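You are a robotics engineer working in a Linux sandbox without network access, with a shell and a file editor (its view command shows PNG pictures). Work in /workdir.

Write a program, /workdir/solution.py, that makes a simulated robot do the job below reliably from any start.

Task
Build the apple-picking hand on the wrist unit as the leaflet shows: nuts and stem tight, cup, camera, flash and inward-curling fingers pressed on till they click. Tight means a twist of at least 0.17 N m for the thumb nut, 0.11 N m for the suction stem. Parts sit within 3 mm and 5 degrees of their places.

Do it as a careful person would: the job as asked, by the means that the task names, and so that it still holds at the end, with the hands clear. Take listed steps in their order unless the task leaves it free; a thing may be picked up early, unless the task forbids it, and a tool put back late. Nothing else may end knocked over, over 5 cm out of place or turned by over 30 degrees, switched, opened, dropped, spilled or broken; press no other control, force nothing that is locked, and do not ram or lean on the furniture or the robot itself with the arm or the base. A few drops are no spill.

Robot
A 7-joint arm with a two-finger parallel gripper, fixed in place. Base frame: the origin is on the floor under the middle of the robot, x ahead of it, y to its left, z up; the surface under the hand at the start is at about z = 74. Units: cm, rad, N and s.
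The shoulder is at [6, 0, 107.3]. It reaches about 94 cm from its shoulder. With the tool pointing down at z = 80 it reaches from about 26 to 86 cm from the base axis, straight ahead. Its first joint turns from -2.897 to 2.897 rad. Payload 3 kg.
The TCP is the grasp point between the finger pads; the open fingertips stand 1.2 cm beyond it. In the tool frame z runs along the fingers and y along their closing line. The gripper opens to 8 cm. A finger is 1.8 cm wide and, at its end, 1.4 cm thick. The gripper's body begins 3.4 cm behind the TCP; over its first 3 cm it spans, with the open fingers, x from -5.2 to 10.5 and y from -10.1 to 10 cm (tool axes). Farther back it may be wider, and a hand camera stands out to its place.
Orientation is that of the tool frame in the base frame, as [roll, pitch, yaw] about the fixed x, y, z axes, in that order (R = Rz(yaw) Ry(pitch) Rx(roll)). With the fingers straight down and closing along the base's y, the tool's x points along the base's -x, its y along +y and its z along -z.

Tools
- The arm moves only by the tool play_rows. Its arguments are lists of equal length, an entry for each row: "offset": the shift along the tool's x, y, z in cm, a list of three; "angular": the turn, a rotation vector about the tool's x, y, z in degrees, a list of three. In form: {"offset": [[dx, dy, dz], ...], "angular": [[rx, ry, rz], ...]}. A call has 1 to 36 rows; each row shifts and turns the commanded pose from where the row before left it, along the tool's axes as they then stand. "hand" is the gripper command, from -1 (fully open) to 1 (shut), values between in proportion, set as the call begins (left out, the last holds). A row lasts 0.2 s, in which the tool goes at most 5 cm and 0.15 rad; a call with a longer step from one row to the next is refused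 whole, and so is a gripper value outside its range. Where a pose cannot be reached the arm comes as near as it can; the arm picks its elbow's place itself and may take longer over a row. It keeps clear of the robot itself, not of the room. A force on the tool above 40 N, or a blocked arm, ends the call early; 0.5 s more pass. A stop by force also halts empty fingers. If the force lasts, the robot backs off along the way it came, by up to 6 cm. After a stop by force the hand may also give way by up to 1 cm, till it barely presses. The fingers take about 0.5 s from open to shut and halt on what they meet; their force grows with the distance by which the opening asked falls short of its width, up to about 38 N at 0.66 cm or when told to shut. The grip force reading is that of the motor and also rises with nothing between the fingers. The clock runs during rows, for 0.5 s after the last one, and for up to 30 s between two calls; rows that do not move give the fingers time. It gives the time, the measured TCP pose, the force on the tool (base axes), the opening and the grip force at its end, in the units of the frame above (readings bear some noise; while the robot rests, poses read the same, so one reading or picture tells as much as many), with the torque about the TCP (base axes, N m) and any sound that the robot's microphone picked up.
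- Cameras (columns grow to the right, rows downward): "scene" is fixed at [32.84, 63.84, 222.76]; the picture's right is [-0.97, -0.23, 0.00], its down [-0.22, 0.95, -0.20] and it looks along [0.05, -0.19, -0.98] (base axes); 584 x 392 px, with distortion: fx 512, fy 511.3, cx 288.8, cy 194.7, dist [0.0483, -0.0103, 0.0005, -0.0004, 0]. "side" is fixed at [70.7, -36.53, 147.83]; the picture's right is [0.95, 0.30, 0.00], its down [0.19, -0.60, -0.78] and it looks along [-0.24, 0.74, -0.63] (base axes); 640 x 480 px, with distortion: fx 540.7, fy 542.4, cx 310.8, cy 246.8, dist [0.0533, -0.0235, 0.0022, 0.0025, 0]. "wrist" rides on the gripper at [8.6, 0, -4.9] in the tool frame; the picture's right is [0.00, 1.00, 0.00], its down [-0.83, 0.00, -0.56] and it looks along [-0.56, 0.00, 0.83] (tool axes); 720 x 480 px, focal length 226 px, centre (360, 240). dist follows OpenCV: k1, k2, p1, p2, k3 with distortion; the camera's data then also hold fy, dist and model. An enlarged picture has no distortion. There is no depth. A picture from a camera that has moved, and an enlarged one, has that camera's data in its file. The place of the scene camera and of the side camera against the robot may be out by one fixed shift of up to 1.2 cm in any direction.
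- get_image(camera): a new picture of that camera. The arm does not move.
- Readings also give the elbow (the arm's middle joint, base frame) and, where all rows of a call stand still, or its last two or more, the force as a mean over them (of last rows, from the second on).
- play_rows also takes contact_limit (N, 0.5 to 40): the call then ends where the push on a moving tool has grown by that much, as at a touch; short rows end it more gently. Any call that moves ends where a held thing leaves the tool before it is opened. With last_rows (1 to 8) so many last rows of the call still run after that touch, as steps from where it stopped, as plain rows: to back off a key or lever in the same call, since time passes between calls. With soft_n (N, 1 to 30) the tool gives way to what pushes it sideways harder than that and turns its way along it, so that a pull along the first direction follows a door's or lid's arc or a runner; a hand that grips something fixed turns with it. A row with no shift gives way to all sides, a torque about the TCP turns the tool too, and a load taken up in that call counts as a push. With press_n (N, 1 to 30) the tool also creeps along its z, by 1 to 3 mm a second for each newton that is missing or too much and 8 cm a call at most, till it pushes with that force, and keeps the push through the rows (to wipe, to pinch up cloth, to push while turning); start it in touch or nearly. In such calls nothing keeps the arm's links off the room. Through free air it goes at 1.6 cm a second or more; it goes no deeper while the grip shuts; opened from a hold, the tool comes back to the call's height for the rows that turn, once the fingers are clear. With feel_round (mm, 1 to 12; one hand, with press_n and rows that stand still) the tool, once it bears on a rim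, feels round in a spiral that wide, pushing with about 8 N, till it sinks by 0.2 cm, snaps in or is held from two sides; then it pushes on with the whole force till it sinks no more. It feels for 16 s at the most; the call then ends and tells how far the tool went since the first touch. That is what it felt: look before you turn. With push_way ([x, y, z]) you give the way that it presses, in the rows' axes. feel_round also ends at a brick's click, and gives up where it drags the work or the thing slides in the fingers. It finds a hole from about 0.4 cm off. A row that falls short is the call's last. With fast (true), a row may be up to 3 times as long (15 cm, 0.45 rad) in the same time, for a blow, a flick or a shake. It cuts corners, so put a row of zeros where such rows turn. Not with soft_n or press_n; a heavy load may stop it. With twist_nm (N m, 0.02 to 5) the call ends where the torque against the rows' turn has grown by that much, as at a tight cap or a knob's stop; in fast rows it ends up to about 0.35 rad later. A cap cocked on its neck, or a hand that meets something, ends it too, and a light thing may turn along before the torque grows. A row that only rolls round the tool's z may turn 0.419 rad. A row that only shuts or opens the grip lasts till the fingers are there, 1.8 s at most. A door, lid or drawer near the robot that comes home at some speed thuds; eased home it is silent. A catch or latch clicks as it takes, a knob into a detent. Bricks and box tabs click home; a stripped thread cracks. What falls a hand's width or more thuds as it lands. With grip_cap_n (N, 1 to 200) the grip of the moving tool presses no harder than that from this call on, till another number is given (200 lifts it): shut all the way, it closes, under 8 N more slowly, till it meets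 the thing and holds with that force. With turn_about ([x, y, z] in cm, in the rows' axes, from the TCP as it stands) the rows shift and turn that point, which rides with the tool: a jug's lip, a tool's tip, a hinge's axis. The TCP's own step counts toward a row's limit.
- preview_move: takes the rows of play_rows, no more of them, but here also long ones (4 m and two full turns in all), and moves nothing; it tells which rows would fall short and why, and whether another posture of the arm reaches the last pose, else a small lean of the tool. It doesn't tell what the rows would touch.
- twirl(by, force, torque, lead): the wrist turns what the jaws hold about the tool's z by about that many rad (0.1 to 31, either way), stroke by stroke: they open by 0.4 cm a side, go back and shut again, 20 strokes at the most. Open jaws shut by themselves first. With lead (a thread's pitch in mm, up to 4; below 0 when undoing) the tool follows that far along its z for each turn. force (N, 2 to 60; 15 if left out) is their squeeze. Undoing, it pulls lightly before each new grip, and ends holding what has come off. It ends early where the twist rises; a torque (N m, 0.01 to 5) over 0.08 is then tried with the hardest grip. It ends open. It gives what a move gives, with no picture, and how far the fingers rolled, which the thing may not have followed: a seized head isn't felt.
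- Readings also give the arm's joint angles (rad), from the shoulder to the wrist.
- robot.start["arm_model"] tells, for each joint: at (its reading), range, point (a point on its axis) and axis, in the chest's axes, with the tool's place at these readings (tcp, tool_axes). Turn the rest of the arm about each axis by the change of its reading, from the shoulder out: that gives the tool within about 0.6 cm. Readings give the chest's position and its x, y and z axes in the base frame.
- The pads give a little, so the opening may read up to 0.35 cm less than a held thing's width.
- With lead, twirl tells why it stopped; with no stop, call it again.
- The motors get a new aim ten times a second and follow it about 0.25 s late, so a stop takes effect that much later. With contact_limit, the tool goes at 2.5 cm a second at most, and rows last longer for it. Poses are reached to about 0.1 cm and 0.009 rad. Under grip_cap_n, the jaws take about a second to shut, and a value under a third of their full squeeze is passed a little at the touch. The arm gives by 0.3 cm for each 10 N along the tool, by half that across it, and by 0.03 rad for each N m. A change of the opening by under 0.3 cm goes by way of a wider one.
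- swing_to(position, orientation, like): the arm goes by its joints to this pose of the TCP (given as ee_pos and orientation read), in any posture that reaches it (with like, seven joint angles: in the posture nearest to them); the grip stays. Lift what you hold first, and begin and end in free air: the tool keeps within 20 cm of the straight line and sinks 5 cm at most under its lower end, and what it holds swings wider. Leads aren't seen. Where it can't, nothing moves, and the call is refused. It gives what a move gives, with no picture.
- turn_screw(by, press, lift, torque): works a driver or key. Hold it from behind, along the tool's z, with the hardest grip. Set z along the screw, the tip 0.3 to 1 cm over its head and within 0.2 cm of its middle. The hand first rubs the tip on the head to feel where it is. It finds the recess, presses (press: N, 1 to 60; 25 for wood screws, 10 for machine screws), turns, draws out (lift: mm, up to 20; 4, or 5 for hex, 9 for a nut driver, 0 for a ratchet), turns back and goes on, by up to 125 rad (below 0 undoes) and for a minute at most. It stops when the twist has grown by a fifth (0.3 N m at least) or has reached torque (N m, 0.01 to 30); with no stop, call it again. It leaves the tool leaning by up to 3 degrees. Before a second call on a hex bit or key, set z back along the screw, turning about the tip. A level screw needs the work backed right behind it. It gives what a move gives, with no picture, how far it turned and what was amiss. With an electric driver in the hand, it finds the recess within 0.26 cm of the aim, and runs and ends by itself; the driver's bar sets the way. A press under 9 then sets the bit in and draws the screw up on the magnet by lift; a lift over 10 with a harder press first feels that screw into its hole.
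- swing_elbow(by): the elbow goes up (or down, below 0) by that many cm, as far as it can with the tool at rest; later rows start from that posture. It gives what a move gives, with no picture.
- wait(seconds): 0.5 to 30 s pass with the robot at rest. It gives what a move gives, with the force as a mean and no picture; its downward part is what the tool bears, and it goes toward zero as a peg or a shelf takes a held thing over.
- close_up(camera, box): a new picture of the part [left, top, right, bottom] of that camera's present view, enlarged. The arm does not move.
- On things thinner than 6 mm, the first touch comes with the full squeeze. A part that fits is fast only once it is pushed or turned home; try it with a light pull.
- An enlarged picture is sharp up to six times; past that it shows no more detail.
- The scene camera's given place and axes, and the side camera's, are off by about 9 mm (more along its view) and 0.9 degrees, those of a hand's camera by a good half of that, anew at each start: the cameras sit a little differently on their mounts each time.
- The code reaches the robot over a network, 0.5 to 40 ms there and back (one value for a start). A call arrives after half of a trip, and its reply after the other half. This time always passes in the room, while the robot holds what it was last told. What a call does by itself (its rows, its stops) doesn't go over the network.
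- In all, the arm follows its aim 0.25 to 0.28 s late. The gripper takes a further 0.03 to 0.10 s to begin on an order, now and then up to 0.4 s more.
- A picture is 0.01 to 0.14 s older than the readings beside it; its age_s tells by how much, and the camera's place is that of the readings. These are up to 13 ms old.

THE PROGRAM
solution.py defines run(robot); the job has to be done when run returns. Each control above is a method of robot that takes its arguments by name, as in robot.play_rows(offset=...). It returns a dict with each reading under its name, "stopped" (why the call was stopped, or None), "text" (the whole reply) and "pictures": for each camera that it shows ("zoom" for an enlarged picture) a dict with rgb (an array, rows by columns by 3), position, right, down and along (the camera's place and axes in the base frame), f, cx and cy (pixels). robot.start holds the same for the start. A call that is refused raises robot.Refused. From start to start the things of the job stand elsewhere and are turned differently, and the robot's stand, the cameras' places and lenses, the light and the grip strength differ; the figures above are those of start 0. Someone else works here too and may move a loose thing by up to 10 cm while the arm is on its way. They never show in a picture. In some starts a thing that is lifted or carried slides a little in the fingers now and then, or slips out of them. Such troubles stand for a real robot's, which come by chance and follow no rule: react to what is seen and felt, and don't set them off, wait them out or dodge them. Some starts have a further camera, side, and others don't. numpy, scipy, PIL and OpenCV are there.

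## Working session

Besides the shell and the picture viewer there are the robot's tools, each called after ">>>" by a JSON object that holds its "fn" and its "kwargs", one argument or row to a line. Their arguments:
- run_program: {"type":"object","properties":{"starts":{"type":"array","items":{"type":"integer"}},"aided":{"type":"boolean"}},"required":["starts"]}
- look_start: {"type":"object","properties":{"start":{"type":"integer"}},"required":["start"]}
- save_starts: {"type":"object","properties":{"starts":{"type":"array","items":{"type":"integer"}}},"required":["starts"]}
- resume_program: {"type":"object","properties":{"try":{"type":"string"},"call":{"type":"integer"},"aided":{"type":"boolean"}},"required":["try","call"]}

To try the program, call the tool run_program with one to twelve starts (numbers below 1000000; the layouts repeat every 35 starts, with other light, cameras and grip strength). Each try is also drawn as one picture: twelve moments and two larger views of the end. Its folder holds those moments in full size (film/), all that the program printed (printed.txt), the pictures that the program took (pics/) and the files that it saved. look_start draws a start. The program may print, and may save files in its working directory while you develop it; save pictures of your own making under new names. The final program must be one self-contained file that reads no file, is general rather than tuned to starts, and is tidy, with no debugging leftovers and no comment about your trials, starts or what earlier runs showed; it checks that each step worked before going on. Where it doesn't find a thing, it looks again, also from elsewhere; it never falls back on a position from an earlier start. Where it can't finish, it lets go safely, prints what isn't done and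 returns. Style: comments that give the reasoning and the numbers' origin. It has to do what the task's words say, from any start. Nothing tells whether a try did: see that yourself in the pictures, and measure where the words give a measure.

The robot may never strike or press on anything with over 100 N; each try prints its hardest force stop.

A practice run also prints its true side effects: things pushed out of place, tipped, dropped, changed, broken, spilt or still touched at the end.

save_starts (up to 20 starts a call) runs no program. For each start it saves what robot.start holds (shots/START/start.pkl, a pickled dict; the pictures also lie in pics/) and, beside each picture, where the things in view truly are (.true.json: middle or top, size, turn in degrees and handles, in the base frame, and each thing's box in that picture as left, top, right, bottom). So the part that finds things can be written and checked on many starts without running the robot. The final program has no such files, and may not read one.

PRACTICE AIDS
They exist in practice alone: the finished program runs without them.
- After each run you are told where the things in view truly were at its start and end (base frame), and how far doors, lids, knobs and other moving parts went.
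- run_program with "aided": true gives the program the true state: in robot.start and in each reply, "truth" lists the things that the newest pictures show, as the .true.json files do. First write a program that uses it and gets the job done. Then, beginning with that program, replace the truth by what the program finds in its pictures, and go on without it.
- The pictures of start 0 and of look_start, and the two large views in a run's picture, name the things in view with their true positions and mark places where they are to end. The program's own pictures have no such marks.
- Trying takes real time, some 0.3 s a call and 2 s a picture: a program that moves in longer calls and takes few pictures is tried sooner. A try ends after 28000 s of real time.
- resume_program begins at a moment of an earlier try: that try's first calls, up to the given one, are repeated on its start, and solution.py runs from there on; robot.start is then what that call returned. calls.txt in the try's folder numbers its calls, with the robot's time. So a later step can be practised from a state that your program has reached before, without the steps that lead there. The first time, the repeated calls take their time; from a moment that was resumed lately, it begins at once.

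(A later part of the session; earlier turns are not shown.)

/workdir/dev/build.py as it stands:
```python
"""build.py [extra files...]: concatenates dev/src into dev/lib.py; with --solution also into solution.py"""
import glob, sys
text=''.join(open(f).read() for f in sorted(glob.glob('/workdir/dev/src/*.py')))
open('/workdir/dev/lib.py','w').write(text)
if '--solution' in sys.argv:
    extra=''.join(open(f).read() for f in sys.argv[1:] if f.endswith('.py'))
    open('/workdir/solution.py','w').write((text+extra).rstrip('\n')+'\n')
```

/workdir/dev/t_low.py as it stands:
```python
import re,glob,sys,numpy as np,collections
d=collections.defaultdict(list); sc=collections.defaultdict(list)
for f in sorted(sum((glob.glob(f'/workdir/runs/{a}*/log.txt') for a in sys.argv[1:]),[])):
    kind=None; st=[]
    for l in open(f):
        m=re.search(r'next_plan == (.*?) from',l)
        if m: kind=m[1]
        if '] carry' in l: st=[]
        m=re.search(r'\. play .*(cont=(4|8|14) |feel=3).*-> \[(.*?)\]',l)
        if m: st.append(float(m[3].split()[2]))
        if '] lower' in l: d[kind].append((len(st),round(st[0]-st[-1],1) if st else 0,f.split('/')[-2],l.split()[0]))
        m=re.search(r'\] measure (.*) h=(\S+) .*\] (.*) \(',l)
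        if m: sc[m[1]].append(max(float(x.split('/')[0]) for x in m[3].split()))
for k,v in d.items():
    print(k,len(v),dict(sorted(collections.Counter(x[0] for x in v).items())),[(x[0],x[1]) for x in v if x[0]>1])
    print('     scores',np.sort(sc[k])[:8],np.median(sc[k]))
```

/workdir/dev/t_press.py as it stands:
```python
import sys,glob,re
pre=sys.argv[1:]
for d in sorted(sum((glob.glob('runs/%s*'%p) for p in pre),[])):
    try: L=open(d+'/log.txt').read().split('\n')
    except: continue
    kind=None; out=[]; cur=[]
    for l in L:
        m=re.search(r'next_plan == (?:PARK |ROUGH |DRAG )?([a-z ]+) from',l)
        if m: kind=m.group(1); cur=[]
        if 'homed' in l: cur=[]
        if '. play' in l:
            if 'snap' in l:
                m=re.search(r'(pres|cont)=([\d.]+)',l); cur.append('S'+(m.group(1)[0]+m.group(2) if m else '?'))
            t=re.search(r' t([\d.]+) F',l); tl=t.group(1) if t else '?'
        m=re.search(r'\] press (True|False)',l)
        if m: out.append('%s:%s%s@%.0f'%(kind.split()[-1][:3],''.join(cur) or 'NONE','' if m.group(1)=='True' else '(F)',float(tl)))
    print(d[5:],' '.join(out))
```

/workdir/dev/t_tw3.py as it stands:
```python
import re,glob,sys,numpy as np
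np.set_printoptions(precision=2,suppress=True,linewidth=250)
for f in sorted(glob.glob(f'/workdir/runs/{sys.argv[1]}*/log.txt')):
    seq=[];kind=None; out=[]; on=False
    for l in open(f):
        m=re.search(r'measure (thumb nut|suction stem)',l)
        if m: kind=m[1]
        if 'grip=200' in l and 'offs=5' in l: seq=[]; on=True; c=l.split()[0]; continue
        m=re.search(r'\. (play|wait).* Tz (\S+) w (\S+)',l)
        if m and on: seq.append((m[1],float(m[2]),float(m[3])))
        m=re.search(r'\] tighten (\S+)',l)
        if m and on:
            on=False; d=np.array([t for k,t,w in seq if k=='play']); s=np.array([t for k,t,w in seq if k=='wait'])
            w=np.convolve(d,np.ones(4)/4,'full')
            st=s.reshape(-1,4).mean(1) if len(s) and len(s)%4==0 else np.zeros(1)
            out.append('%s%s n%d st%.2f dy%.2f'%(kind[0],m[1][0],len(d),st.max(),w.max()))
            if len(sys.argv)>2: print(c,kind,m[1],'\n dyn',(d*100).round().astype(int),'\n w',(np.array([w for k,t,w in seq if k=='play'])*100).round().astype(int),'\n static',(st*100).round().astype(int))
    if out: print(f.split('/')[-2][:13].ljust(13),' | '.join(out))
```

>>> {"fn": "run_program", "kwargs": {
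  "starts": [79,77,78,80,82,85]
}}

```text
start 79: the program ran to its end; ended at 977 s after 625 calls; force stops 0; side effects: none; picture: runs/031_start79/film.png
truly, at the start (base frame, cm): drive gear middle [36.6, 51.7, 74.8], turned 141.0 degrees; knuckle block middle [29.9, 51.8, 75.9], turned -142.0 degrees; knuckle block middle [30.3, 36.5, 75.9], turned -35.0 degrees; knuckle block middle [43.6, 52.9, 75.9], turned -152.0 degrees; three-armed cover middle [20.9, 57.1, 75.1], turned -9.0 degrees; thumb nut middle [36.6, 28.4, 75.2], turned 148.0 degrees; thumb nut middle [69.4, 3.1, 75.2], turned 13.0 degrees; thumb nut middle [82.5, 7.5, 75.2], turned -105.0 degrees; suction stem middle [27.3, 27.8, 75.6], turned 122.0 degrees; suction cup middle [18.9, 34.7, 75.4], turned -1.0 degrees; fruit camera middle [73.6, 9.5, 75.6], turned -19.0 degrees; flash head middle [54.7, 15.2, 75.6], turned -158.0 degrees; curved finger middle [46.5, 21.2, 79.4], turned 8.0 degrees; curved finger middle [70.5, 14.8, 79.4], turned 167.0 degrees; curved finger middle [70.9, 34.7, 79.4], turned -50.0 degrees
truly, at the end (base frame, cm): drive gear middle [48.1, 33.9, 80.6], turned 111.0 degrees; knuckle block middle [49.0, 30.2, 81.7], turned -75.0 degrees; knuckle block middle [50.8, 36.7, 81.7], turned 45.0 degrees; knuckle block middle [44.5, 34.8, 81.7], turned 165.0 degrees; three-armed cover middle [47.3, 33.1, 82.5], turned -45.0 degrees; thumb nut middle [52.7, 32.7, 83.3], turned -140.0 degrees; thumb nut middle [46.8, 38.6, 83.3], turned 23.0 degrees; thumb nut middle [44.7, 30.5, 83.3], turned -98.0 degrees; suction stem middle [48.1, 33.9, 85.3], turned 173.0 degrees; suction cup middle [48.1, 33.9, 87.4], turned 27.0 degrees; fruit camera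 middle [41.2, 40.8, 80.3], turned 135.0 degrees; flash head middle [54.9, 27.1, 80.2], turned -98.0 degrees; curved finger middle [51.3, 37.2, 87.6], turned 45.0 degrees; curved finger middle [49.2, 29.4, 87.6], turned -74.0 degrees; curved finger middle [43.8, 35.0, 87.6], turned 165.0 degrees
The hand is built.
robot 976 s, real 1106 s, cpu 42 s, 625 calls, 105 pictures

start 77: the program ran to its end; ended at 1278 s after 841 calls; force stops 0; side effects: none; picture: runs/031_start77/film.png
truly, at the start (base frame, cm): drive gear middle [55.1, 51.4, 74.8], turned 104.0 degrees; knuckle block middle [49.2, 17.4, 75.9], turned 58.0 degrees; knuckle block middle [29.2, 52.2, 75.9], turned -36.0 degrees; knuckle block middle [34.5, 29.9, 75.9], turned 63.0 degrees; three-armed cover middle [36.5, 62.3, 75.1], turned -51.0 degrees; thumb nut middle [70.4, 2.8, 75.2], turned 55.0 degrees; thumb nut middle [42.9, 20.4, 75.2], turned 110.0 degrees; thumb nut middle [70.3, 10.5, 75.2], turned -137.0 degrees; suction stem middle [36.2, 43.3, 75.6], turned 84.0 degrees; suction cup middle [17.1, 57.5, 75.4], turned 127.0 degrees; fruit camera middle [40.0, 37.5, 75.6], turned 32.0 degrees; flash head middle [52.2, 8.9, 75.6], turned 166.0 degrees; curved finger middle [66.3, 29.7, 79.4], turned -69.0 degrees; curved finger middle [87.5, 4.9, 79.4], turned 163.0 degrees; curved finger middle [69.7, 33.4, 79.4], turned 135.0 degrees
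truly, at the end (base frame, cm): drive gear middle [55.2, 33.9, 80.6], turned 89.0 degrees; knuckle block middle [57.9, 36.6, 81.7], turned 44.0 degrees; knuckle block middle [56.1, 30.2, 81.7], turned -75.0 degrees; knuckle block middle [51.5, 34.9, 81.7], turned 164.0 degrees; three-armed cover middle [54.3, 33.0, 82.5], turned -45.0 degrees; thumb nut middle [51.8, 30.5, 83.3], turned 32.0 degrees; thumb nut middle [59.8, 32.7, 83.3], turned 124.0 degrees; thumb nut middle [53.9, 38.6, 83.3], turned -138.0 degrees; suction stem middle [55.2, 33.9, 85.3], turned 59.0 degrees; suction cup middle [55.2, 33.9, 87.4], turned -147.0 degrees; fruit camera middle [48.3, 40.8, 80.3], turned -46.0 degrees; flash head middle [62.0, 27.1, 80.2], turned 106.0 degrees; curved finger middle [58.5, 37.2, 87.6], turned 45.0 degrees; curved finger middle [56.3, 29.4, 87.6], turned -74.0 degrees; curved finger middle [50.7, 35.2, 87.6], turned 164.0 degrees
knuckle block: a knuckle block had to be found again
knuckle block: stopped while travelling: stopped in row 14: the held thing left the tool; the commanded pose is now the measured one
knuckle block: the knuckle block has fallen
thumb nut: stopped while travelling: stopped in row 9: the held thing left the tool; the commanded pose is now the measured one
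suction cup: stopped while travelling: stopped in row 12: the held thing left the tool; the commanded pose is now the measured one
suction cup: a suction cup had to be found again
The hand is built.
robot 1278 s, real 1362 s, cpu 54 s, 841 calls, 168 pictures

start 78: the program ran to its end; ended at 973 s after 642 calls; force stops 0; side effects: none; picture: runs/031_start78/film.png
truly, at the start (base frame, cm): drive gear middle [6.4, 47.5, 74.8], turned 50.0 degrees; knuckle block middle [18.9, 50.3, 75.9], turned -151.0 degrees; knuckle block middle [21.3, 33.8, 75.9], turned 87.0 degrees; knuckle block middle [36.0, 32.8, 75.9], turned -8.0 degrees; three-armed cover middle [38.4, 46.6, 75.1], turned 141.0 degrees; thumb nut middle [48.9, 20.0, 75.2], turned 171.0 degrees; thumb nut middle [70.8, 29.9, 75.2], turned -66.0 degrees; thumb nut middle [60.5, 20.8, 75.2], turned 95.0 degrees; suction stem middle [28.1, 51.3, 75.6], turned -178.0 degrees; suction cup middle [33.3, 23.6, 75.4], turned 26.0 degrees; fruit camera middle [43.8, 24.2, 75.6], turned -5.0 degrees; flash head middle [66.9, 11.5, 75.6], turned 51.0 degrees; curved finger middle [89.0, 19.5, 79.4], turned -177.0 degrees; curved finger middle [51.3, 8.7, 79.4], turned -52.0 degrees; curved finger middle [61.2, 13.7, 79.4], turned -137.0 degrees
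truly, at the end (base frame, cm): drive gear middle [51.6, 30.4, 80.6], turned -9.0 degrees; knuckle block middle [52.6, 26.7, 81.7], turned -75.0 degrees; knuckle block middle [47.9, 31.4, 81.7], turned 165.0 degrees; knuckle block middle [54.3, 33.1, 81.7], turned 45.0 degrees; three-armed cover middle [52.8, 30.0, 82.5], turned 75.0 degrees; thumb nut middle [56.3, 29.2, 83.3], turned -167.0 degrees; thumb nut middle [48.2, 27.0, 83.3], turned -82.0 degrees; thumb nut middle [50.4, 35.0, 83.3], turned 15.0 degrees; suction stem middle [51.6, 30.4, 85.3], turned 152.0 degrees; suction cup middle [51.6, 30.4, 87.4], turned 71.0 degrees; fruit camera middle [44.8, 37.3, 80.3], turned 136.0 degrees; flash head middle [58.5, 23.5, 80.2], turned -144.0 degrees; curved finger middle [52.8, 25.9, 87.6], turned -74.0 degrees; curved finger middle [47.1, 31.6, 87.6], turned 165.0 degrees; curved finger middle [54.8, 33.7, 87.6], turned 44.0 degrees
The hand is built.
robot 973 s, real 1089 s, cpu 42 s, 642 calls, 105 pictures

start 80: the program ran to its end; ended at 1229 s after 821 calls; force stops 0; side effects: none; picture: runs/031_start80/film.png
truly, at the start (base frame, cm): drive gear middle [76.1, -18.0, 74.8], turned 50.0 degrees; knuckle block middle [60.9, -29.4, 75.9], turned -77.0 degrees; knuckle block middle [52.1, 18.0, 75.9], turned -104.0 degrees; knuckle block middle [76.7, -0.4, 75.9], turned -48.0 degrees; three-armed cover middle [75.7, 27.0, 75.1], turned -23.0 degrees; thumb nut middle [44.7, -10.5, 75.2], turned 159.0 degrees; thumb nut middle [64.1, -23.1, 75.2], turned -155.0 degrees; thumb nut middle [64.4, -40.9, 75.2], turned -134.0 degrees; suction stem middle [49.5, 24.9, 75.6], turned 118.0 degrees; suction cup middle [50.6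, 10.7, 75.4], turned -176.0 degrees; fruit camera middle [54.4, -32.8, 75.6], turned 26.0 degrees; flash head middle [47.2, -26.0, 75.6], turned 94.0 degrees; curved finger middle [52.7, -45.2, 79.4], turned 28.0 degrees; curved finger middle [80.9, -44.1, 79.4], turned -112.0 degrees; curved finger middle [63.6, -49.4, 79.4], turned 129.0 degrees
truly, at the end (base frame, cm): drive gear middle [63.0, -10.0, 80.6], turned 65.0 degrees; knuckle block middle [61.2, -6.9, 81.7], turned 120.0 degrees; knuckle block middle [61.1, -13.2, 81.7], turned -120.0 degrees; knuckle block middle [66.8, -10.0, 81.7], turned 0.0 degrees; three-armed cover middle [63.6, -11.0, 82.5], turned 29.0 degrees; thumb nut middle [65.4, -5.8, 83.3], turned 139.0 degrees; thumb nut middle [65.4, -14.2, 83.3], turned 158.0 degrees; thumb nut middle [58.2, -10.0, 83.3], turned -137.0 degrees; suction stem middle [63.0, -10.0, 85.3], turned 88.0 degrees; suction cup middle [63.0, -10.0, 87.4], turned 154.0 degrees; fruit camera middle [63.0, -0.3, 80.3], turned -90.0 degrees; flash head middle [63.0, -19.7, 80.2], turned 140.0 degrees; curved finger middle [60.8, -6.2, 87.6], turned 120.0 degrees; curved finger middle [60.7, -13.9, 87.6], turned -120.0 degrees; curved finger middle [67.6, -10.0, 87.6], turned 0.0 degrees
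thumb nut: stopped while rising: stopped in row 3: the held thing left the tool; the commanded pose is now the measured one
suction stem: a suction stem had to be found again
curved finger: the curved finger has fallen
The hand is built.
robot 1229 s, real 1327 s, cpu 52 s, 821 calls, 148 pictures

start 82: the program ran to its end; ended at 1272 s after 835 calls; force stops 0; side effects: none; picture: runs/031_start82/film.png
truly, at the start (base frame, cm): drive gear middle [37.4, 70.9, 74.8], turned 91.0 degrees; knuckle block middle [61.3, 51.3, 75.9], turned -88.0 degrees; knuckle block middle [51.8, 52.7, 75.9], turned -3.0 degrees; knuckle block middle [27.8, 40.8, 75.9], turned 97.0 degrees; three-armed cover middle [33.5, 48.5, 75.1], turned 49.0 degrees; thumb nut middle [66.4, 19.4, 75.2], turned -159.0 degrees; thumb nut middle [38.1, 37.1, 75.2], turned 80.0 degrees; thumb nut middle [82.6, 6.4, 75.2], turned -24.0 degrees; suction stem middle [15.3, 59.0, 75.6], turned 71.0 degrees; suction cup middle [35.3, 28.1, 75.4], turned -156.0 degrees; fruit camera middle [44.8, 18.0, 75.6], turned -62.0 degrees; flash head middle [62.1, 14.8, 75.6], turned 50.0 degrees; curved finger middle [84.1, 26.9, 79.4], turned -32.0 degrees; curved finger middle [75.8, 34.6, 79.4], turned 82.0 degrees; curved finger middle [73.8, 8.9, 79.4], turned -28.0 degrees
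truly, at the end (base frame, cm): drive gear middle [51.6, 37.4, 80.6], turned 61.0 degrees; knuckle block middle [47.9, 38.5, 81.7], turned 165.0 degrees; knuckle block middle [54.2, 40.1, 81.7], turned 44.0 degrees; knuckle block middle [52.5, 33.9, 81.7], turned -75.0 degrees; three-armed cover middle [52.8, 37.1, 82.5], turned 75.0 degrees; thumb nut middle [50.4, 42.1, 83.3], turned -19.0 degrees; thumb nut middle [56.3, 36.2, 83.3], turned 125.0 degrees; thumb nut middle [48.2, 34.1, 83.3], turned -11.0 degrees; suction stem middle [51.6, 37.5, 85.3], turned 29.0 degrees; suction cup middle [51.6, 37.5, 87.4], turned -155.0 degrees; fruit camera middle [44.8, 44.3, 80.3], turned 135.0 degrees; flash head middle [58.5, 30.6, 80.2], turned 31.0 degrees; curved finger middle [47.1, 38.7, 87.6], turned 165.0 degrees; curved finger middle [54.8, 40.7, 87.6], turned 44.0 degrees; curved finger middle [52.7, 33.1, 87.6], turned -73.0 degrees
thumb nut: stopped while travelling: stopped in row 3: the held thing left the tool; the commanded pose is now the measured one
thumb nut: the curved finger has fallen
flash head: stopped while lifting: stopped in row 1: the held thing left the tool; the commanded pose is now the measured one
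curved finger: stopped while travelling: stopped in row 3: the held thing left the tool; the commanded pose is now the measured one
The hand is built.
robot 1272 s, real 1372 s, cpu 53 s, 835 calls, 149 pictures

start 85: the program ran to its end; ended at 1036 s after 706 calls; force stops 0; side effects: none; picture: runs/031_start85/film.png
truly, at the start (base frame, cm): drive gear middle [66.4, 10.2, 74.8], turned -6.0 degrees; knuckle block middle [52.3, 14.4, 75.9], turned 129.0 degrees; knuckle block middle [90.2, -7.4, 75.9], turned -67.0 degrees; knuckle block middle [59.4, 35.7, 75.9], turned 48.0 degrees; three-armed cover middle [87.0, 12.8, 75.1], turned 85.0 degrees; thumb nut middle [54.5, -32.7, 75.2], turned 168.0 degrees; thumb nut middle [68.9, -37.8, 75.2], turned 148.0 degrees; thumb nut middle [90.8, -19.5, 75.2], turned 35.0 degrees; suction stem middle [72.5, 7.9, 75.6], turned -134.0 degrees; suction cup middle [67.8, 17.4, 75.4], turned 151.0 degrees; fruit camera middle [60.4, 2.5, 75.6], turned 1.0 degrees; flash head middle [58.4, -20.8, 75.6], turned 73.0 degrees; curved finger middle [85.2, -0.8, 79.4], turned -84.0 degrees; curved finger middle [68.5, -24.6, 79.4], turned -124.0 degrees; curved finger middle [64.1, -17.2, 79.4], turned 13.0 degrees
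truly, at the end (base frame, cm): drive gear middle [73.0, -5.0, 80.6], turned -67.0 degrees; knuckle block middle [71.1, -1.8, 81.7], turned 120.0 degrees; knuckle block middle [76.9, -5.0, 81.7], turned 0.0 degrees; knuckle block middle [71.1, -8.4, 81.7], turned -120.0 degrees; three-armed cover middle [71.9, -5.0, 82.5], turned -90.0 degrees; thumb nut middle [68.2, -5.0, 83.3], turned 166.0 degrees; thumb nut middle [75.4, -0.8, 83.3], turned 140.0 degrees; thumb nut middle [75.4, -9.2, 83.3], turned 63.0 degrees; suction stem middle [73.0, -5.0, 85.3], turned -14.0 degrees; suction cup middle [73.0, -5.0, 87.4], turned 136.0 degrees; fruit camera middle [73.0, 4.7, 80.3], turned -90.0 degrees; flash head middle [73.0, -14.7, 80.2], turned 133.0 degrees; curved finger middle [77.7, -5.0, 87.6], turned 0.0 degrees; curved finger middle [70.7, -9.0, 87.6], turned -119.0 degrees; curved finger middle [70.7, -1.1, 87.6], turned 120.0 degrees
The hand is built.
robot 1036 s, real 1175 s, cpu 45 s, 706 calls, 110 pictures
```

```bash
cd /workdir; python3 dev/t_press.py 031; grep -c " pop" runs/031*/log.txt | cut -d: -f2 | tr '\n' ' '; echo; python3 dev/t_tw3.py 031; grep -h "next_plan == \(PARK\|ROUGH\|DRAG\)" runs/031*/log.txt | cut -c1-110; for r in 027 028 031; do echo $r swings $(cat runs/$r*/log.txt | grep -c "swin posi"); done; python3 dev/t_low.py 031 | tail -12 | cut -c1-200
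```

```text
031_start77 cup:Sc14@13 cam:Sc14@0 hea:Sc4@0 fin:Sc4@0 fin:Sc4@0 fin:Sc4@15
031_start78 cup:Sc4@15 cam:Sp12@0 hea:Sc8@0 fin:Sc4@0 fin:Sc4@0 fin:Sc4@15
031_start79 cup:Sc8@15 cam:Sp12@30 hea:Sc4@0 fin:Sc4@0 fin:Sc4@0 fin:Sc4@0
031_start80 cup:Sc4@0 cam:Sp12@0 hea:Sc14@0 fin:Sc4@0 fin:Sc8@0 fin:Sc4@0
031_start82 cup:Sc8@0 cam:Sc8@0 hea:Sc8@0 fin:Sc4@0 fin:Sc4@15 fin:Sc4@0
031_start85 cup:Sc14@0 cam:Sc4@0 hea:Sc4@0 fin:Sc4@0 fin:Sc4@0 fin:Sc4@0
0 0 0 0 0 0 
031_start77   tT n14 st0.16 dy0.30 | tT n10 st0.24 dy0.27 | tT n12 st0.07 dy0.22 | sT n3 st0.15 dy0.11
031_start78   tT n13 st0.15 dy0.33 | tT n11 st0.12 dy0.32 | tT n10 st0.09 dy0.29 | sT n5 st0.15 dy0.19
031_start79   tT n10 st0.07 dy0.33 | tT n10 st0.08 dy0.32 | tT n12 st0.16 dy0.35 | sT n2 st0.16 dy0.08
031_start80   tT n20 st0.10 dy0.30 | tT n10 st0.12 dy0.35 | tT n9 st0.11 dy0.29 | sT n3 st0.15 dy0.08
031_start82   tT n13 st0.10 dy0.30 | tT n18 st0.12 dy0.30 | tT n9 st0.10 dy0.30 | sT n9 st0.17 dy0.18
031_start85   tT n10 st0.14 dy0.33 | tT n15 st0.19 dy0.30 | tT n13 st0.08 dy0.28 | sT n11 st0.17 dy0.16
[120 191/198] next_plan == PARK knuckle block from [ -3.79 -20.59   0.97] y138.9 t90.0 grasp [ 0.   -1.16  0.6
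[142 228/236] next_plan == PARK knuckle block from [-28.67 -16.58   0.97] y-105.1 t90.0 grasp [ 0.   -1.04  1.
[653 1019/1098] next_plan == PARK suction cup from [-18.3   -5.82   2.93] y-135.0 t0.0 grasp [-1.04  0.   -0.1
[489 763/876] next_plan == PARK fruit camera from [-1.19 -9.93  0.  ] y39.8 t0.0 grasp [0.39 0.   3.45] lean 1
[531 836/953] next_plan == PARK curved finger from [  7.89 -10.09   0.  ] y53.3 t0.0 grasp [ 0.89 -0.64  5.63]
[361 542/613] next_plan == PARK curved finger from [39.42  0.59  0.  ] y-141.7 t0.0 grasp [0.2 0.  9.4] lean 0
[383 575/653] next_plan == PARK curved finger from [ 35.22 -10.3    0.  ] y119.0 t0.0 grasp [0.2 0.  9.4] lean
[405 605/688] next_plan == PARK thumb nut from [33.8   1.63  1.21] y7.1 t90.0 grasp [-1.16  0.    2.11] lean 2
[427 642/725] next_plan == PARK thumb nut from [35.83 -3.77  1.21] y-139.1 t90.0 grasp [0.78 0.   2.25] lean 3
[720 1078/1181] next_plan == PARK curved finger from [34.09 17.9   0.  ] y-23.7 t0.0 grasp [ 0.91 -0.85  5.85]
[746 1116/1215] next_plan == PARK curved finger from [ 39.62 -15.33   0.99] y110.4 t90.0 grasp [0.84 0.9  5.  
[771 1156/1256] next_plan == PARK curved finger from [44.4  -5.84  0.99] y-15.3 t90.0 grasp [0.89 1.04 5.6 ] l
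[65 112/130] next_plan == PARK knuckle block from [-10.7   10.86   0.  ] y41.6 t0.0 grasp [0.   0.23 1.87] lea
[297 452/492] next_plan == PARK curved finger from [35.89 -4.5   0.  ] y17.2 t0.0 grasp [0.2 0.  9.4] lean 0/0
[317 483/522] next_plan == PARK thumb nut from [24.24 -2.71  1.21] y-22.3 t90.0 grasp [-0.64  0.    2.44] lean
[647 998/1093] next_plan == PARK flash head from [25.8  -6.81  1.38] y42.7 t90.0 grasp [0.78 0.   2.45] lean 3
[742 1132/1233] next_plan == PARK curved finger from [ 38.01 -14.34   0.99] y89.3 t85.9 grasp [-0.32  0.    9.
[760 1159/1261] next_plan == PARK curved finger from [38.24 -5.95  0.99] y92.5 t85.9 grasp [-0.4  0.   9.4] le
[782 1195/1296] next_plan == PARK curved finger from [ 37.17 -11.45   0.99] y-15.4 t85.9 grasp [-0.32  0.    9
[55 94/128] next_plan == PARK curved finger from [-4.18 12.18  0.  ] y5.5 t0.0 grasp [0.2 0.  9.4] lean 0/0 co
[77 128/157] next_plan == ROUGH knuckle block from [ 2.47 17.21  0.  ] y22.5 t0.0 grasp [-0.   -0.3   2.09] le
027 swings 43
028 swings 61
031 swings 61
thumb nut 18 {1: 14, 2: 1, 3: 3} [(3, 0.7), (3, 0.7), (2, 0.6), (3, 0.7)]
     scores [0.78 0.78 0.79 0.79 0.79 0.8  0.8  0.8 ] 0.815
suction stem 6 {1: 3, 2: 3} [(2, 0.5), (2, 0.6), (2, 0.5)]
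     scores [0.83 0.84 0.84 0.85 0.85 0.85 0.86 0.86] 0.855
suction cup 6 {1: 2, 2: 2, 3: 2} [(3, 0.8), (2, 0.8), (2, 0.7), (3, 0.8)]
     scores [0.85 0.88 0.88 0.88 0.89 0.91] 0.88
fruit camera 6 {1: 3, 2: 2, 3: 1} [(3, 0.9), (2, 0.9), (2, 0.9)]
     scores [0.79 0.81 0.82 0.84 0.85 0.87] 0.83
flash head 6 {1: 3, 2: 2, 3: 1} [(2, 0.9), (3, 1.1), (2, 0.9)]
     scores [0.87 0.88 0.9  0.9  0.91 0.92] 0.9
curved finger 18 {1: 17, 2: 1} [(2, 1.0)]
     scores [0.71 0.76 0.77 0.79 0.79 0.81 0.82 0.83] 0.835
```

```bash
cd /workdir; python3 dev/build.py --solution; python3 dev/lint.py | grep -v "unused  undefined  shadows"; cp solution.py bak/clean_1630.py; grep -n -i "trial\|\bstarts\? [0-9]\|earlier run\|debug\|todo\|open(\|pickle\|truth\|practice\|layout" solution.py; grep -n "print(" solution.py; python3 -c "import solution"; md5sum solution.py
```

```text
never read: ['_']
long: [] lines 2312
690:        trial = Thing(kind, start)
691:        fit(trial, views, others, ways, (0.5, 0.3, 0.15, 0.1))
692:        best = max(best, (*likeness(trial, views, others), trial.pose), key=lambda entry: entry[0])
2251:        print(f'No {seat.kind.name} ' + ('can be reached.' if loose else 'was found.'))
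2284:                print(f'{seat.kind.name}: {trouble}')
2310:            print(trouble)
2312:    print('Not done: ' + ', '.join(left) if left else 'The hand is built.', *job.doubts, sep='\n')
c4cea8ba69aec4de1f9aabb5abedf91c  solution.py
```

>>> {"fn": "run_program", "kwargs": {
  "starts": [20,21,22,23,24]
}}

```text
start 20: the program ran to its end; ended at 1437 s after 944 calls; force stops 0; side effects: none; picture: runs/032_start20/film.png
truly, at the start (base frame, cm): drive gear middle [58.6, 39.9, 74.8], turned 35.0 degrees; knuckle block middle [62.3, 33.2, 75.9], turned -33.0 degrees; knuckle block middle [45.0, 29.5, 75.9], turned -22.0 degrees; knuckle block middle [42.7, 17.1, 75.9], turned -19.0 degrees; three-armed cover middle [72.9, 26.6, 75.1], turned -2.0 degrees; thumb nut middle [40.2, -12.2, 75.2], turned -47.0 degrees; thumb nut middle [75.8, -10.3, 75.2], turned 117.0 degrees; thumb nut middle [59.4, -24.5, 75.2], turned 121.0 degrees; suction stem middle [62.6, 59.1, 75.6], turned -9.0 degrees; suction cup middle [72.9, 42.4, 75.4], turned 168.0 degrees; fruit camera middle [46.3, -8.7, 75.6], turned -154.0 degrees; flash head middle [39.3, 3.7, 75.6], turned -34.0 degrees; curved finger middle [63.8, 13.2, 80.2], turned -23.0 degrees; curved finger middle [74.9, -3.2, 79.4], turned -159.0 degrees; curved finger middle [73.4, -10.2, 75.0], turned -123.0 degrees; peg board middle [58.6, -0.7, 75.1], turned -58.0 degrees
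truly, at the end (base frame, cm): drive gear middle [58.0, 20.0, 80.6], turned 66.0 degrees; knuckle block middle [61.9, 20.0, 81.7], turned 0.0 degrees; knuckle block middle [56.1, 16.8, 81.7], turned -121.0 degrees; knuckle block middle [56.1, 23.3, 81.7], turned 120.0 degrees; three-armed cover middle [58.6, 21.0, 82.5], turned 150.0 degrees; thumb nut middle [60.4, 24.2, 83.3], turned 21.0 degrees; thumb nut middle [60.4, 15.8, 83.3], turned 152.0 degrees; thumb nut middle [53.2, 20.0, 83.3], turned 122.0 degrees; suction stem middle [58.0, 20.0, 85.3], turned 40.0 degrees; suction cup middle [58.0, 20.0, 87.4], turned 154.0 degrees; fruit camera middle [58.0, 29.7, 80.3], turned -90.0 degrees; flash head middle [58.0, 10.3, 80.2], turned -109.0 degrees; curved finger middle [55.7, 23.9, 87.6], turned 120.0 degrees; curved finger middle [55.7, 16.1, 87.6], turned -120.0 degrees; curved finger middle [62.7, 20.0, 87.6], turned 1.0 degrees; peg board middle [58.6, -0.7, 75.1], turned -58.0 degrees
thumb nut: a thumb nut had to be found again
curved finger: stopped while rising: stopped in row 1: the held thing left the tool; the commanded pose is now the measured one
curved finger: stopped while travelling: stopped in row 7: the held thing left the tool; the commanded pose is now the measured one
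curved finger: the curved finger has fallen
The hand is built.

start 21: the program ran to its end; ended at 1218 s after 781 calls; force stops 0; side effects: none; picture: runs/032_start21/film.png
truly, at the start (base frame, cm): drive gear middle [31.5, 25.7, 74.8], turned 96.0 degrees; knuckle block middle [29.7, 33.8, 75.9], turned 71.0 degrees; knuckle block middle [18.5, 57.9, 75.9], turned -24.0 degrees; knuckle block middle [43.4, 58.8, 75.9], turned 97.0 degrees; three-armed cover middle [36.7, 49.6, 75.1], turned 113.0 degrees; thumb nut middle [61.9, 14.9, 75.2], turned 94.0 degrees; thumb nut middle [59.7, -5.9, 75.2], turned -102.0 degrees; thumb nut middle [40.6, 25.3, 75.2], turned -66.0 degrees; suction stem middle [60.8, 20.9, 75.6], turned 110.0 degrees; suction cup middle [38.1, 16.5, 75.4], turned -151.0 degrees; fruit camera middle [62.2, 2.0, 75.6], turned 119.0 degrees; flash head middle [77.1, 6.9, 75.6], turned 47.0 degrees; curved finger middle [90.3, 21.7, 75.0], turned 68.0 degrees; curved finger middle [91.7, 13.6, 75.0], turned -137.0 degrees; curved finger middle [68.7, 9.1, 79.4], turned -111.0 degrees
truly, at the end (base frame, cm): drive gear middle [51.7, 30.4, 80.6], turned -176.0 degrees; knuckle block middle [54.3, 33.0, 81.7], turned 45.0 degrees; knuckle block middle [52.6, 26.7, 81.7], turned -74.0 degrees; knuckle block middle [48.2, 31.4, 81.7], turned 165.0 degrees; three-armed cover middle [52.7, 30.0, 82.5], turned 75.0 degrees; thumb nut middle [50.4, 35.0, 83.3], turned -1.0 degrees; thumb nut middle [48.2, 27.0, 83.3], turned -105.0 degrees; thumb nut middle [56.3, 29.2, 83.3], turned -53.0 degrees; suction stem middle [51.6, 30.4, 85.3], turned 57.0 degrees; suction cup middle [51.6, 30.4, 87.4], turned -92.0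 degrees; fruit camera middle [44.8, 37.3, 80.3], turned -45.0 degrees; flash head middle [58.5, 23.5, 80.2], turned 122.0 degrees; curved finger middle [47.4, 31.6, 87.6], turned 165.0 degrees; curved finger middle [52.8, 26.0, 87.6], turned -73.0 degrees; curved finger middle [54.9, 33.6, 87.6], turned 45.0 degrees
thumb nut: a thumb nut had to be found again
curved finger: the curved finger is not seen in the fingers
The hand is built.

start 22: the program ran to its end; ended at 1113 s after 740 calls; force stops 0; side effects: none; picture: runs/032_start22/film.png
truly, at the start (base frame, cm): drive gear middle [75.4, 33.8, 74.8], turned 177.0 degrees; knuckle block middle [34.5, 49.5, 75.9], turned 41.0 degrees; knuckle block middle [36.6, 66.8, 75.9], turned 166.0 degrees; knuckle block middle [29.1, 51.9, 75.9], turned -125.0 degrees; three-armed cover middle [52.9, 63.9, 75.1], turned 52.0 degrees; thumb nut middle [61.1, 15.0, 75.2], turned -163.0 degrees; thumb nut middle [45.9, 31.8, 75.2], turned -96.0 degrees; thumb nut middle [79.9, 39.4, 75.2], turned -33.0 degrees; suction stem middle [39.0, 44.1, 75.6], turned 121.0 degrees; suction cup middle [24.0, 54.4, 75.4], turned -149.0 degrees; fruit camera middle [64.9, 48.3, 75.6], turned 65.0 degrees; flash head middle [71.9, 15.1, 75.6], turned -71.0 degrees; curved finger middle [59.1, 50.8, 79.4], turned 68.0 degrees; curved finger middle [87.1, 13.7, 79.4], turned -54.0 degrees; curved finger middle [72.8, 25.4, 79.4], turned -78.0 degrees
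truly, at the end (base frame, cm): drive gear middle [58.7, 37.4, 80.6], turned -150.0 degrees; knuckle block middle [61.3, 40.1, 81.7], turned 46.0 degrees; knuckle block middle [59.7, 33.8, 81.7], turned -75.0 degrees; knuckle block middle [55.1, 38.4, 81.7], turned 165.0 degrees; three-armed cover middle [58.4, 38.7, 82.5], turned -165.0 degrees; thumb nut middle [55.3, 34.1, 83.3], turned -180.0 degrees; thumb nut middle [57.5, 42.1, 83.3], turned 56.0 degrees; thumb nut middle [63.3, 36.2, 83.3], turned 19.0 degrees; suction stem middle [58.7, 37.5, 85.3], turned 91.0 degrees; suction cup middle [58.7, 37.5, 87.4], turned 166.0 degrees; fruit camera middle [51.8, 44.3, 80.3], turned -45.0 degrees; flash head middle [65.6, 30.6, 80.2], turned -26.0 degrees; curved finger middle [61.9, 40.6, 87.6], turned 46.0 degrees; curved finger middle [59.9, 33.1, 87.6], turned -75.0 degrees; curved finger middle [54.3, 38.6, 87.6], turned 165.0 degrees
thumb nut: stopped while travelling: stopped in row 1: the held thing left the tool; the commanded pose is now the measured one
fruit camera: stopped while rising: stopped in row 3: the held thing left the tool; the commanded pose is now the measured one
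The hand is built.

start 23: the program ran to its end; ended at 1229 s after 804 calls; force stops 0; side effects: none; picture: runs/032_start23/film.png
truly, at the start (base frame, cm): drive gear middle [19.7, 61.7, 74.8], turned 114.0 degrees; knuckle block middle [60.4, 60.4, 75.9], turned -112.0 degrees; knuckle block middle [60.3, 26.6, 75.9], turned 21.0 degrees; knuckle block middle [41.3, 32.2, 75.9], turned 23.0 degrees; three-armed cover middle [35.9, 50.4, 75.1], turned 19.0 degrees; thumb nut middle [47.0, 37.3, 75.2], turned -59.0 degrees; thumb nut middle [70.0, 45.8, 75.2], turned -61.0 degrees; thumb nut middle [60.9, 15.1, 75.2], turned -101.0 degrees; suction stem middle [25.6, 72.0, 75.6], turned -22.0 degrees; suction cup middle [29.6, 63.4, 75.4], turned 108.0 degrees; fruit camera middle [68.0, 32.0, 75.6], turned 134.0 degrees; flash head middle [45.0, 27.7, 75.6], turned -128.0 degrees; curved finger middle [79.8, 15.5, 79.4], turned 33.0 degrees; curved finger middle [76.9, 41.7, 79.4], turned -113.0 degrees; curved finger middle [80.1, 8.0, 79.4], turned -122.0 degrees
truly, at the end (base frame, cm): drive gear middle [55.1, 41.0, 80.6], turned 69.0 degrees; knuckle block middle [51.5, 42.0, 81.7], turned 164.0 degrees; knuckle block middle [56.2, 37.3, 81.7], turned -76.0 degrees; knuckle block middle [57.9, 43.8, 81.7], turned 45.0 degrees; three-armed cover middle [54.3, 40.1, 82.5], turned -45.0 degrees; thumb nut middle [59.8, 39.8, 83.3], turned -14.0 degrees; thumb nut middle [53.9, 45.6, 83.3], turned 174.0 degrees; thumb nut middle [51.8, 37.6, 83.3], turned -101.0 degrees; suction stem middle [55.2, 41.0, 85.3], turned -67.0 degrees; suction cup middle [55.2, 41.0, 87.4], turned 78.0 degrees; fruit camera middle [48.3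, 47.9, 80.3], turned -44.0 degrees; flash head middle [62.0, 34.1, 80.2], turned -98.0 degrees; curved finger middle [50.7, 42.2, 87.6], turned 163.0 degrees; curved finger middle [58.4, 44.3, 87.6], turned 44.0 degrees; curved finger middle [56.4, 36.5, 87.6], turned -76.0 degrees
knuckle block: stopped while travelling: stopped in row 9: the held thing left the tool; the commanded pose is now the measured one
knuckle block: stopped while lifting: stopped in row 1: the held thing left the tool; the commanded pose is now the measured one
thumb nut: a thumb nut had to be found again
curved finger: the curved finger is not seen in the fingers
curved finger: stopped while travelling: stopped in row 4: the held thing left the tool; the commanded pose is now the measured one
The hand is built.

start 24: the program ran to its end; ended at 1710 s after 985 calls; force stops 0; side effects: none; picture: runs/032_start24/film.png
truly, at the start (base frame, cm): drive gear middle [34.9, 60.8, 74.8], turned 12.0 degrees; knuckle block middle [58.1, 52.3, 75.9], turned 126.0 degrees; knuckle block middle [52.7, 59.3, 75.9], turned 101.0 degrees; knuckle block middle [22.2, 53.8, 75.9], turned -50.0 degrees; three-armed cover middle [14.6, 65.2, 75.1], turned 172.0 degrees; thumb nut middle [56.1, 27.1, 75.2], turned -147.0 degrees; thumb nut middle [60.7, 14.7, 75.2], turned -159.0 degrees; thumb nut middle [41.8, 19.5, 75.2], turned -134.0 degrees; suction stem middle [43.5, 65.8, 75.6], turned 76.0 degrees; suction cup middle [6.4, 53.9, 75.4], turned 71.0 degrees; fruit camera middle [26.4, 41.9, 75.6], turned -74.0 degrees; flash head middle [58.2, 22.6, 75.6], turned -39.0 degrees; curved finger middle [72.7, 28.4, 79.4], turned -88.0 degrees; curved finger middle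 [73.0, 43.8, 77.3], turned 19.0 degrees; curved finger middle [48.7, 25.9, 79.4], turned 168.0 degrees
truly, at the end (base frame, cm): drive gear middle [48.1, 41.0, 80.6], turned -19.0 degrees; knuckle block middle [50.6, 43.6, 81.7], turned 45.0 degrees; knuckle block middle [44.5, 41.9, 81.7], turned 165.0 degrees; knuckle block middle [49.1, 37.3, 81.7], turned -75.0 degrees; three-armed cover middle [49.3, 40.7, 82.5], turned 75.0 degrees; thumb nut middle [52.7, 39.8, 83.3], turned 149.0 degrees; thumb nut middle [44.7, 37.6, 83.3], turned -157.0 degrees; thumb nut middle [46.9, 45.6, 83.3], turned -156.0 degrees; suction stem middle [48.1, 41.0, 85.3], turned 91.0 degrees; suction cup middle [48.1, 41.0, 87.4], turned 27.0 degrees; fruit camera middle [41.2, 47.9, 80.3], turned 135.0 degrees; flash head middle [54.9, 34.1, 80.2], turned -39.0 degrees; curved finger middle [43.7, 42.1, 87.6], turned 164.0 degrees; curved finger middle [49.3, 36.5, 87.6], turned -76.0 degrees; curved finger middle [51.2, 44.2, 87.7], turned 45.0 degrees; peg board middle [71.7, 34.5, 75.1], turned -29.0 degrees
knuckle block: stopped while travelling: stopped in row 3: the held thing left the tool; the commanded pose is now the measured one
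knuckle block: stopped while travelling: stopped in row 1: the held thing left the tool; the commanded pose is now the measured one
three-armed cover: stopped while rising: stopped in row 1: the held thing left the tool; the commanded pose is now the measured one
fruit camera: stopped while travelling: stopped in row 9: the held thing left the tool; the commanded pose is now the measured one
curved finger: a curved finger had to be found again
curved finger: a curved finger had to be found again
The hand is built.
A part that had clicked was heard to come loose again.
```

View /workdir/runs/032_start24/film.png

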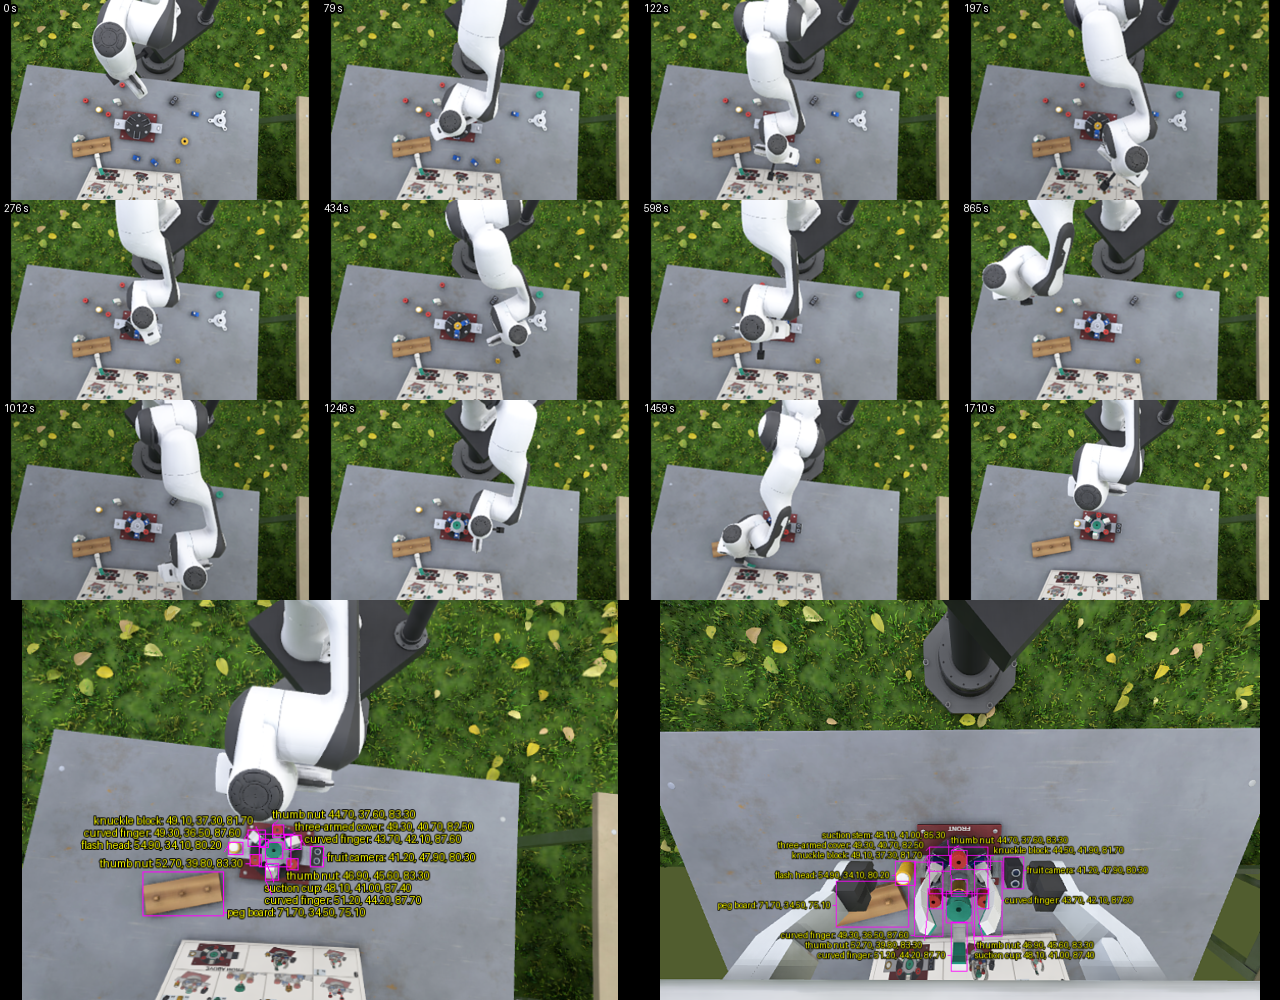

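```bash
cd /workdir; ls runs/032_start24/pics | wc -l; ls runs/032_start24/pics | tail -6; ls runs/032_start24/film | tr '\n' ' '; awk '$1>=740' runs/032_start24/calls.txt | awk '{c=substr($4,1,1); if($4=="swing_to")c="T"; if($4=="close_up") printf " [%s@%d]", $1,$2; else printf "%s", c}' | fold -w 220; tail -3 runs/032_start24/calls.txt
```

```text
414
991_zoom.json
991_zoom.png
994_zoom.json
994_zoom.png
996_zoom.json
996_zoom.png
00_0s.png 01_79s.png 02_122s.png 03_197s.png 04_276s.png 05_434s.png 06_598s.png 07_865s.png 08_1012s.png 09_1246s.png 10_1459s.png 11_1710s.png p [741@1265]p [743@1272]pppp [748@1277]pppp [753@1288]ppppppppppppp [767@1304]pp [770@1309]p [772@1313]pppp [777@1318]pppp [782@1333]ppppppp [790@1343]pp [793@1348]p [795@1354]pppp [800@1358]pppp [805@1373]ppppppp [813@1
383]pp [816@1387] [817@1387]p [819@1390] [820@1390] [821@1390]p [823@1393] [824@1393]psTp [829@1399] [830@1399]p [832@1404] [833@1404]pp [836@1408] [837@1408]p [839@1410] [840@1410] [841@1410]p [843@1413] [844@1413]ppppp
pppsTp [856@1469]p [858@1472]p [860@1475]p [862@1485] [863@1485]p [865@1487] [866@1487] [867@1487]p [869@1491] [870@1491]p [872@1494] [873@1494]pp [876@1501] [877@1501]p [879@1503] [880@1503]p [882@1505] [883@1505] [884@
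1505]p [886@1508] [887@1508]ppppppppsTp [899@1557]p [901@1560]p [903@1564]p [905@1580]p [907@1584]ppppp [913@1594]pppp [918@1608]ppp [922@1617]ppppppp [930@1625]pp [933@1632]p [935@1636]pppp [940@1641]pppp [945@1656]pppp
ppp [953@1664]pp [956@1671]p [958@1672]pppp [963@1677]pppsTpp [971@1691]pppppppp [980@1703]ppsTp983 1705.9 s swing_elbow
984 1707.3 s swing_to
985 1709.8 s play_rows
```

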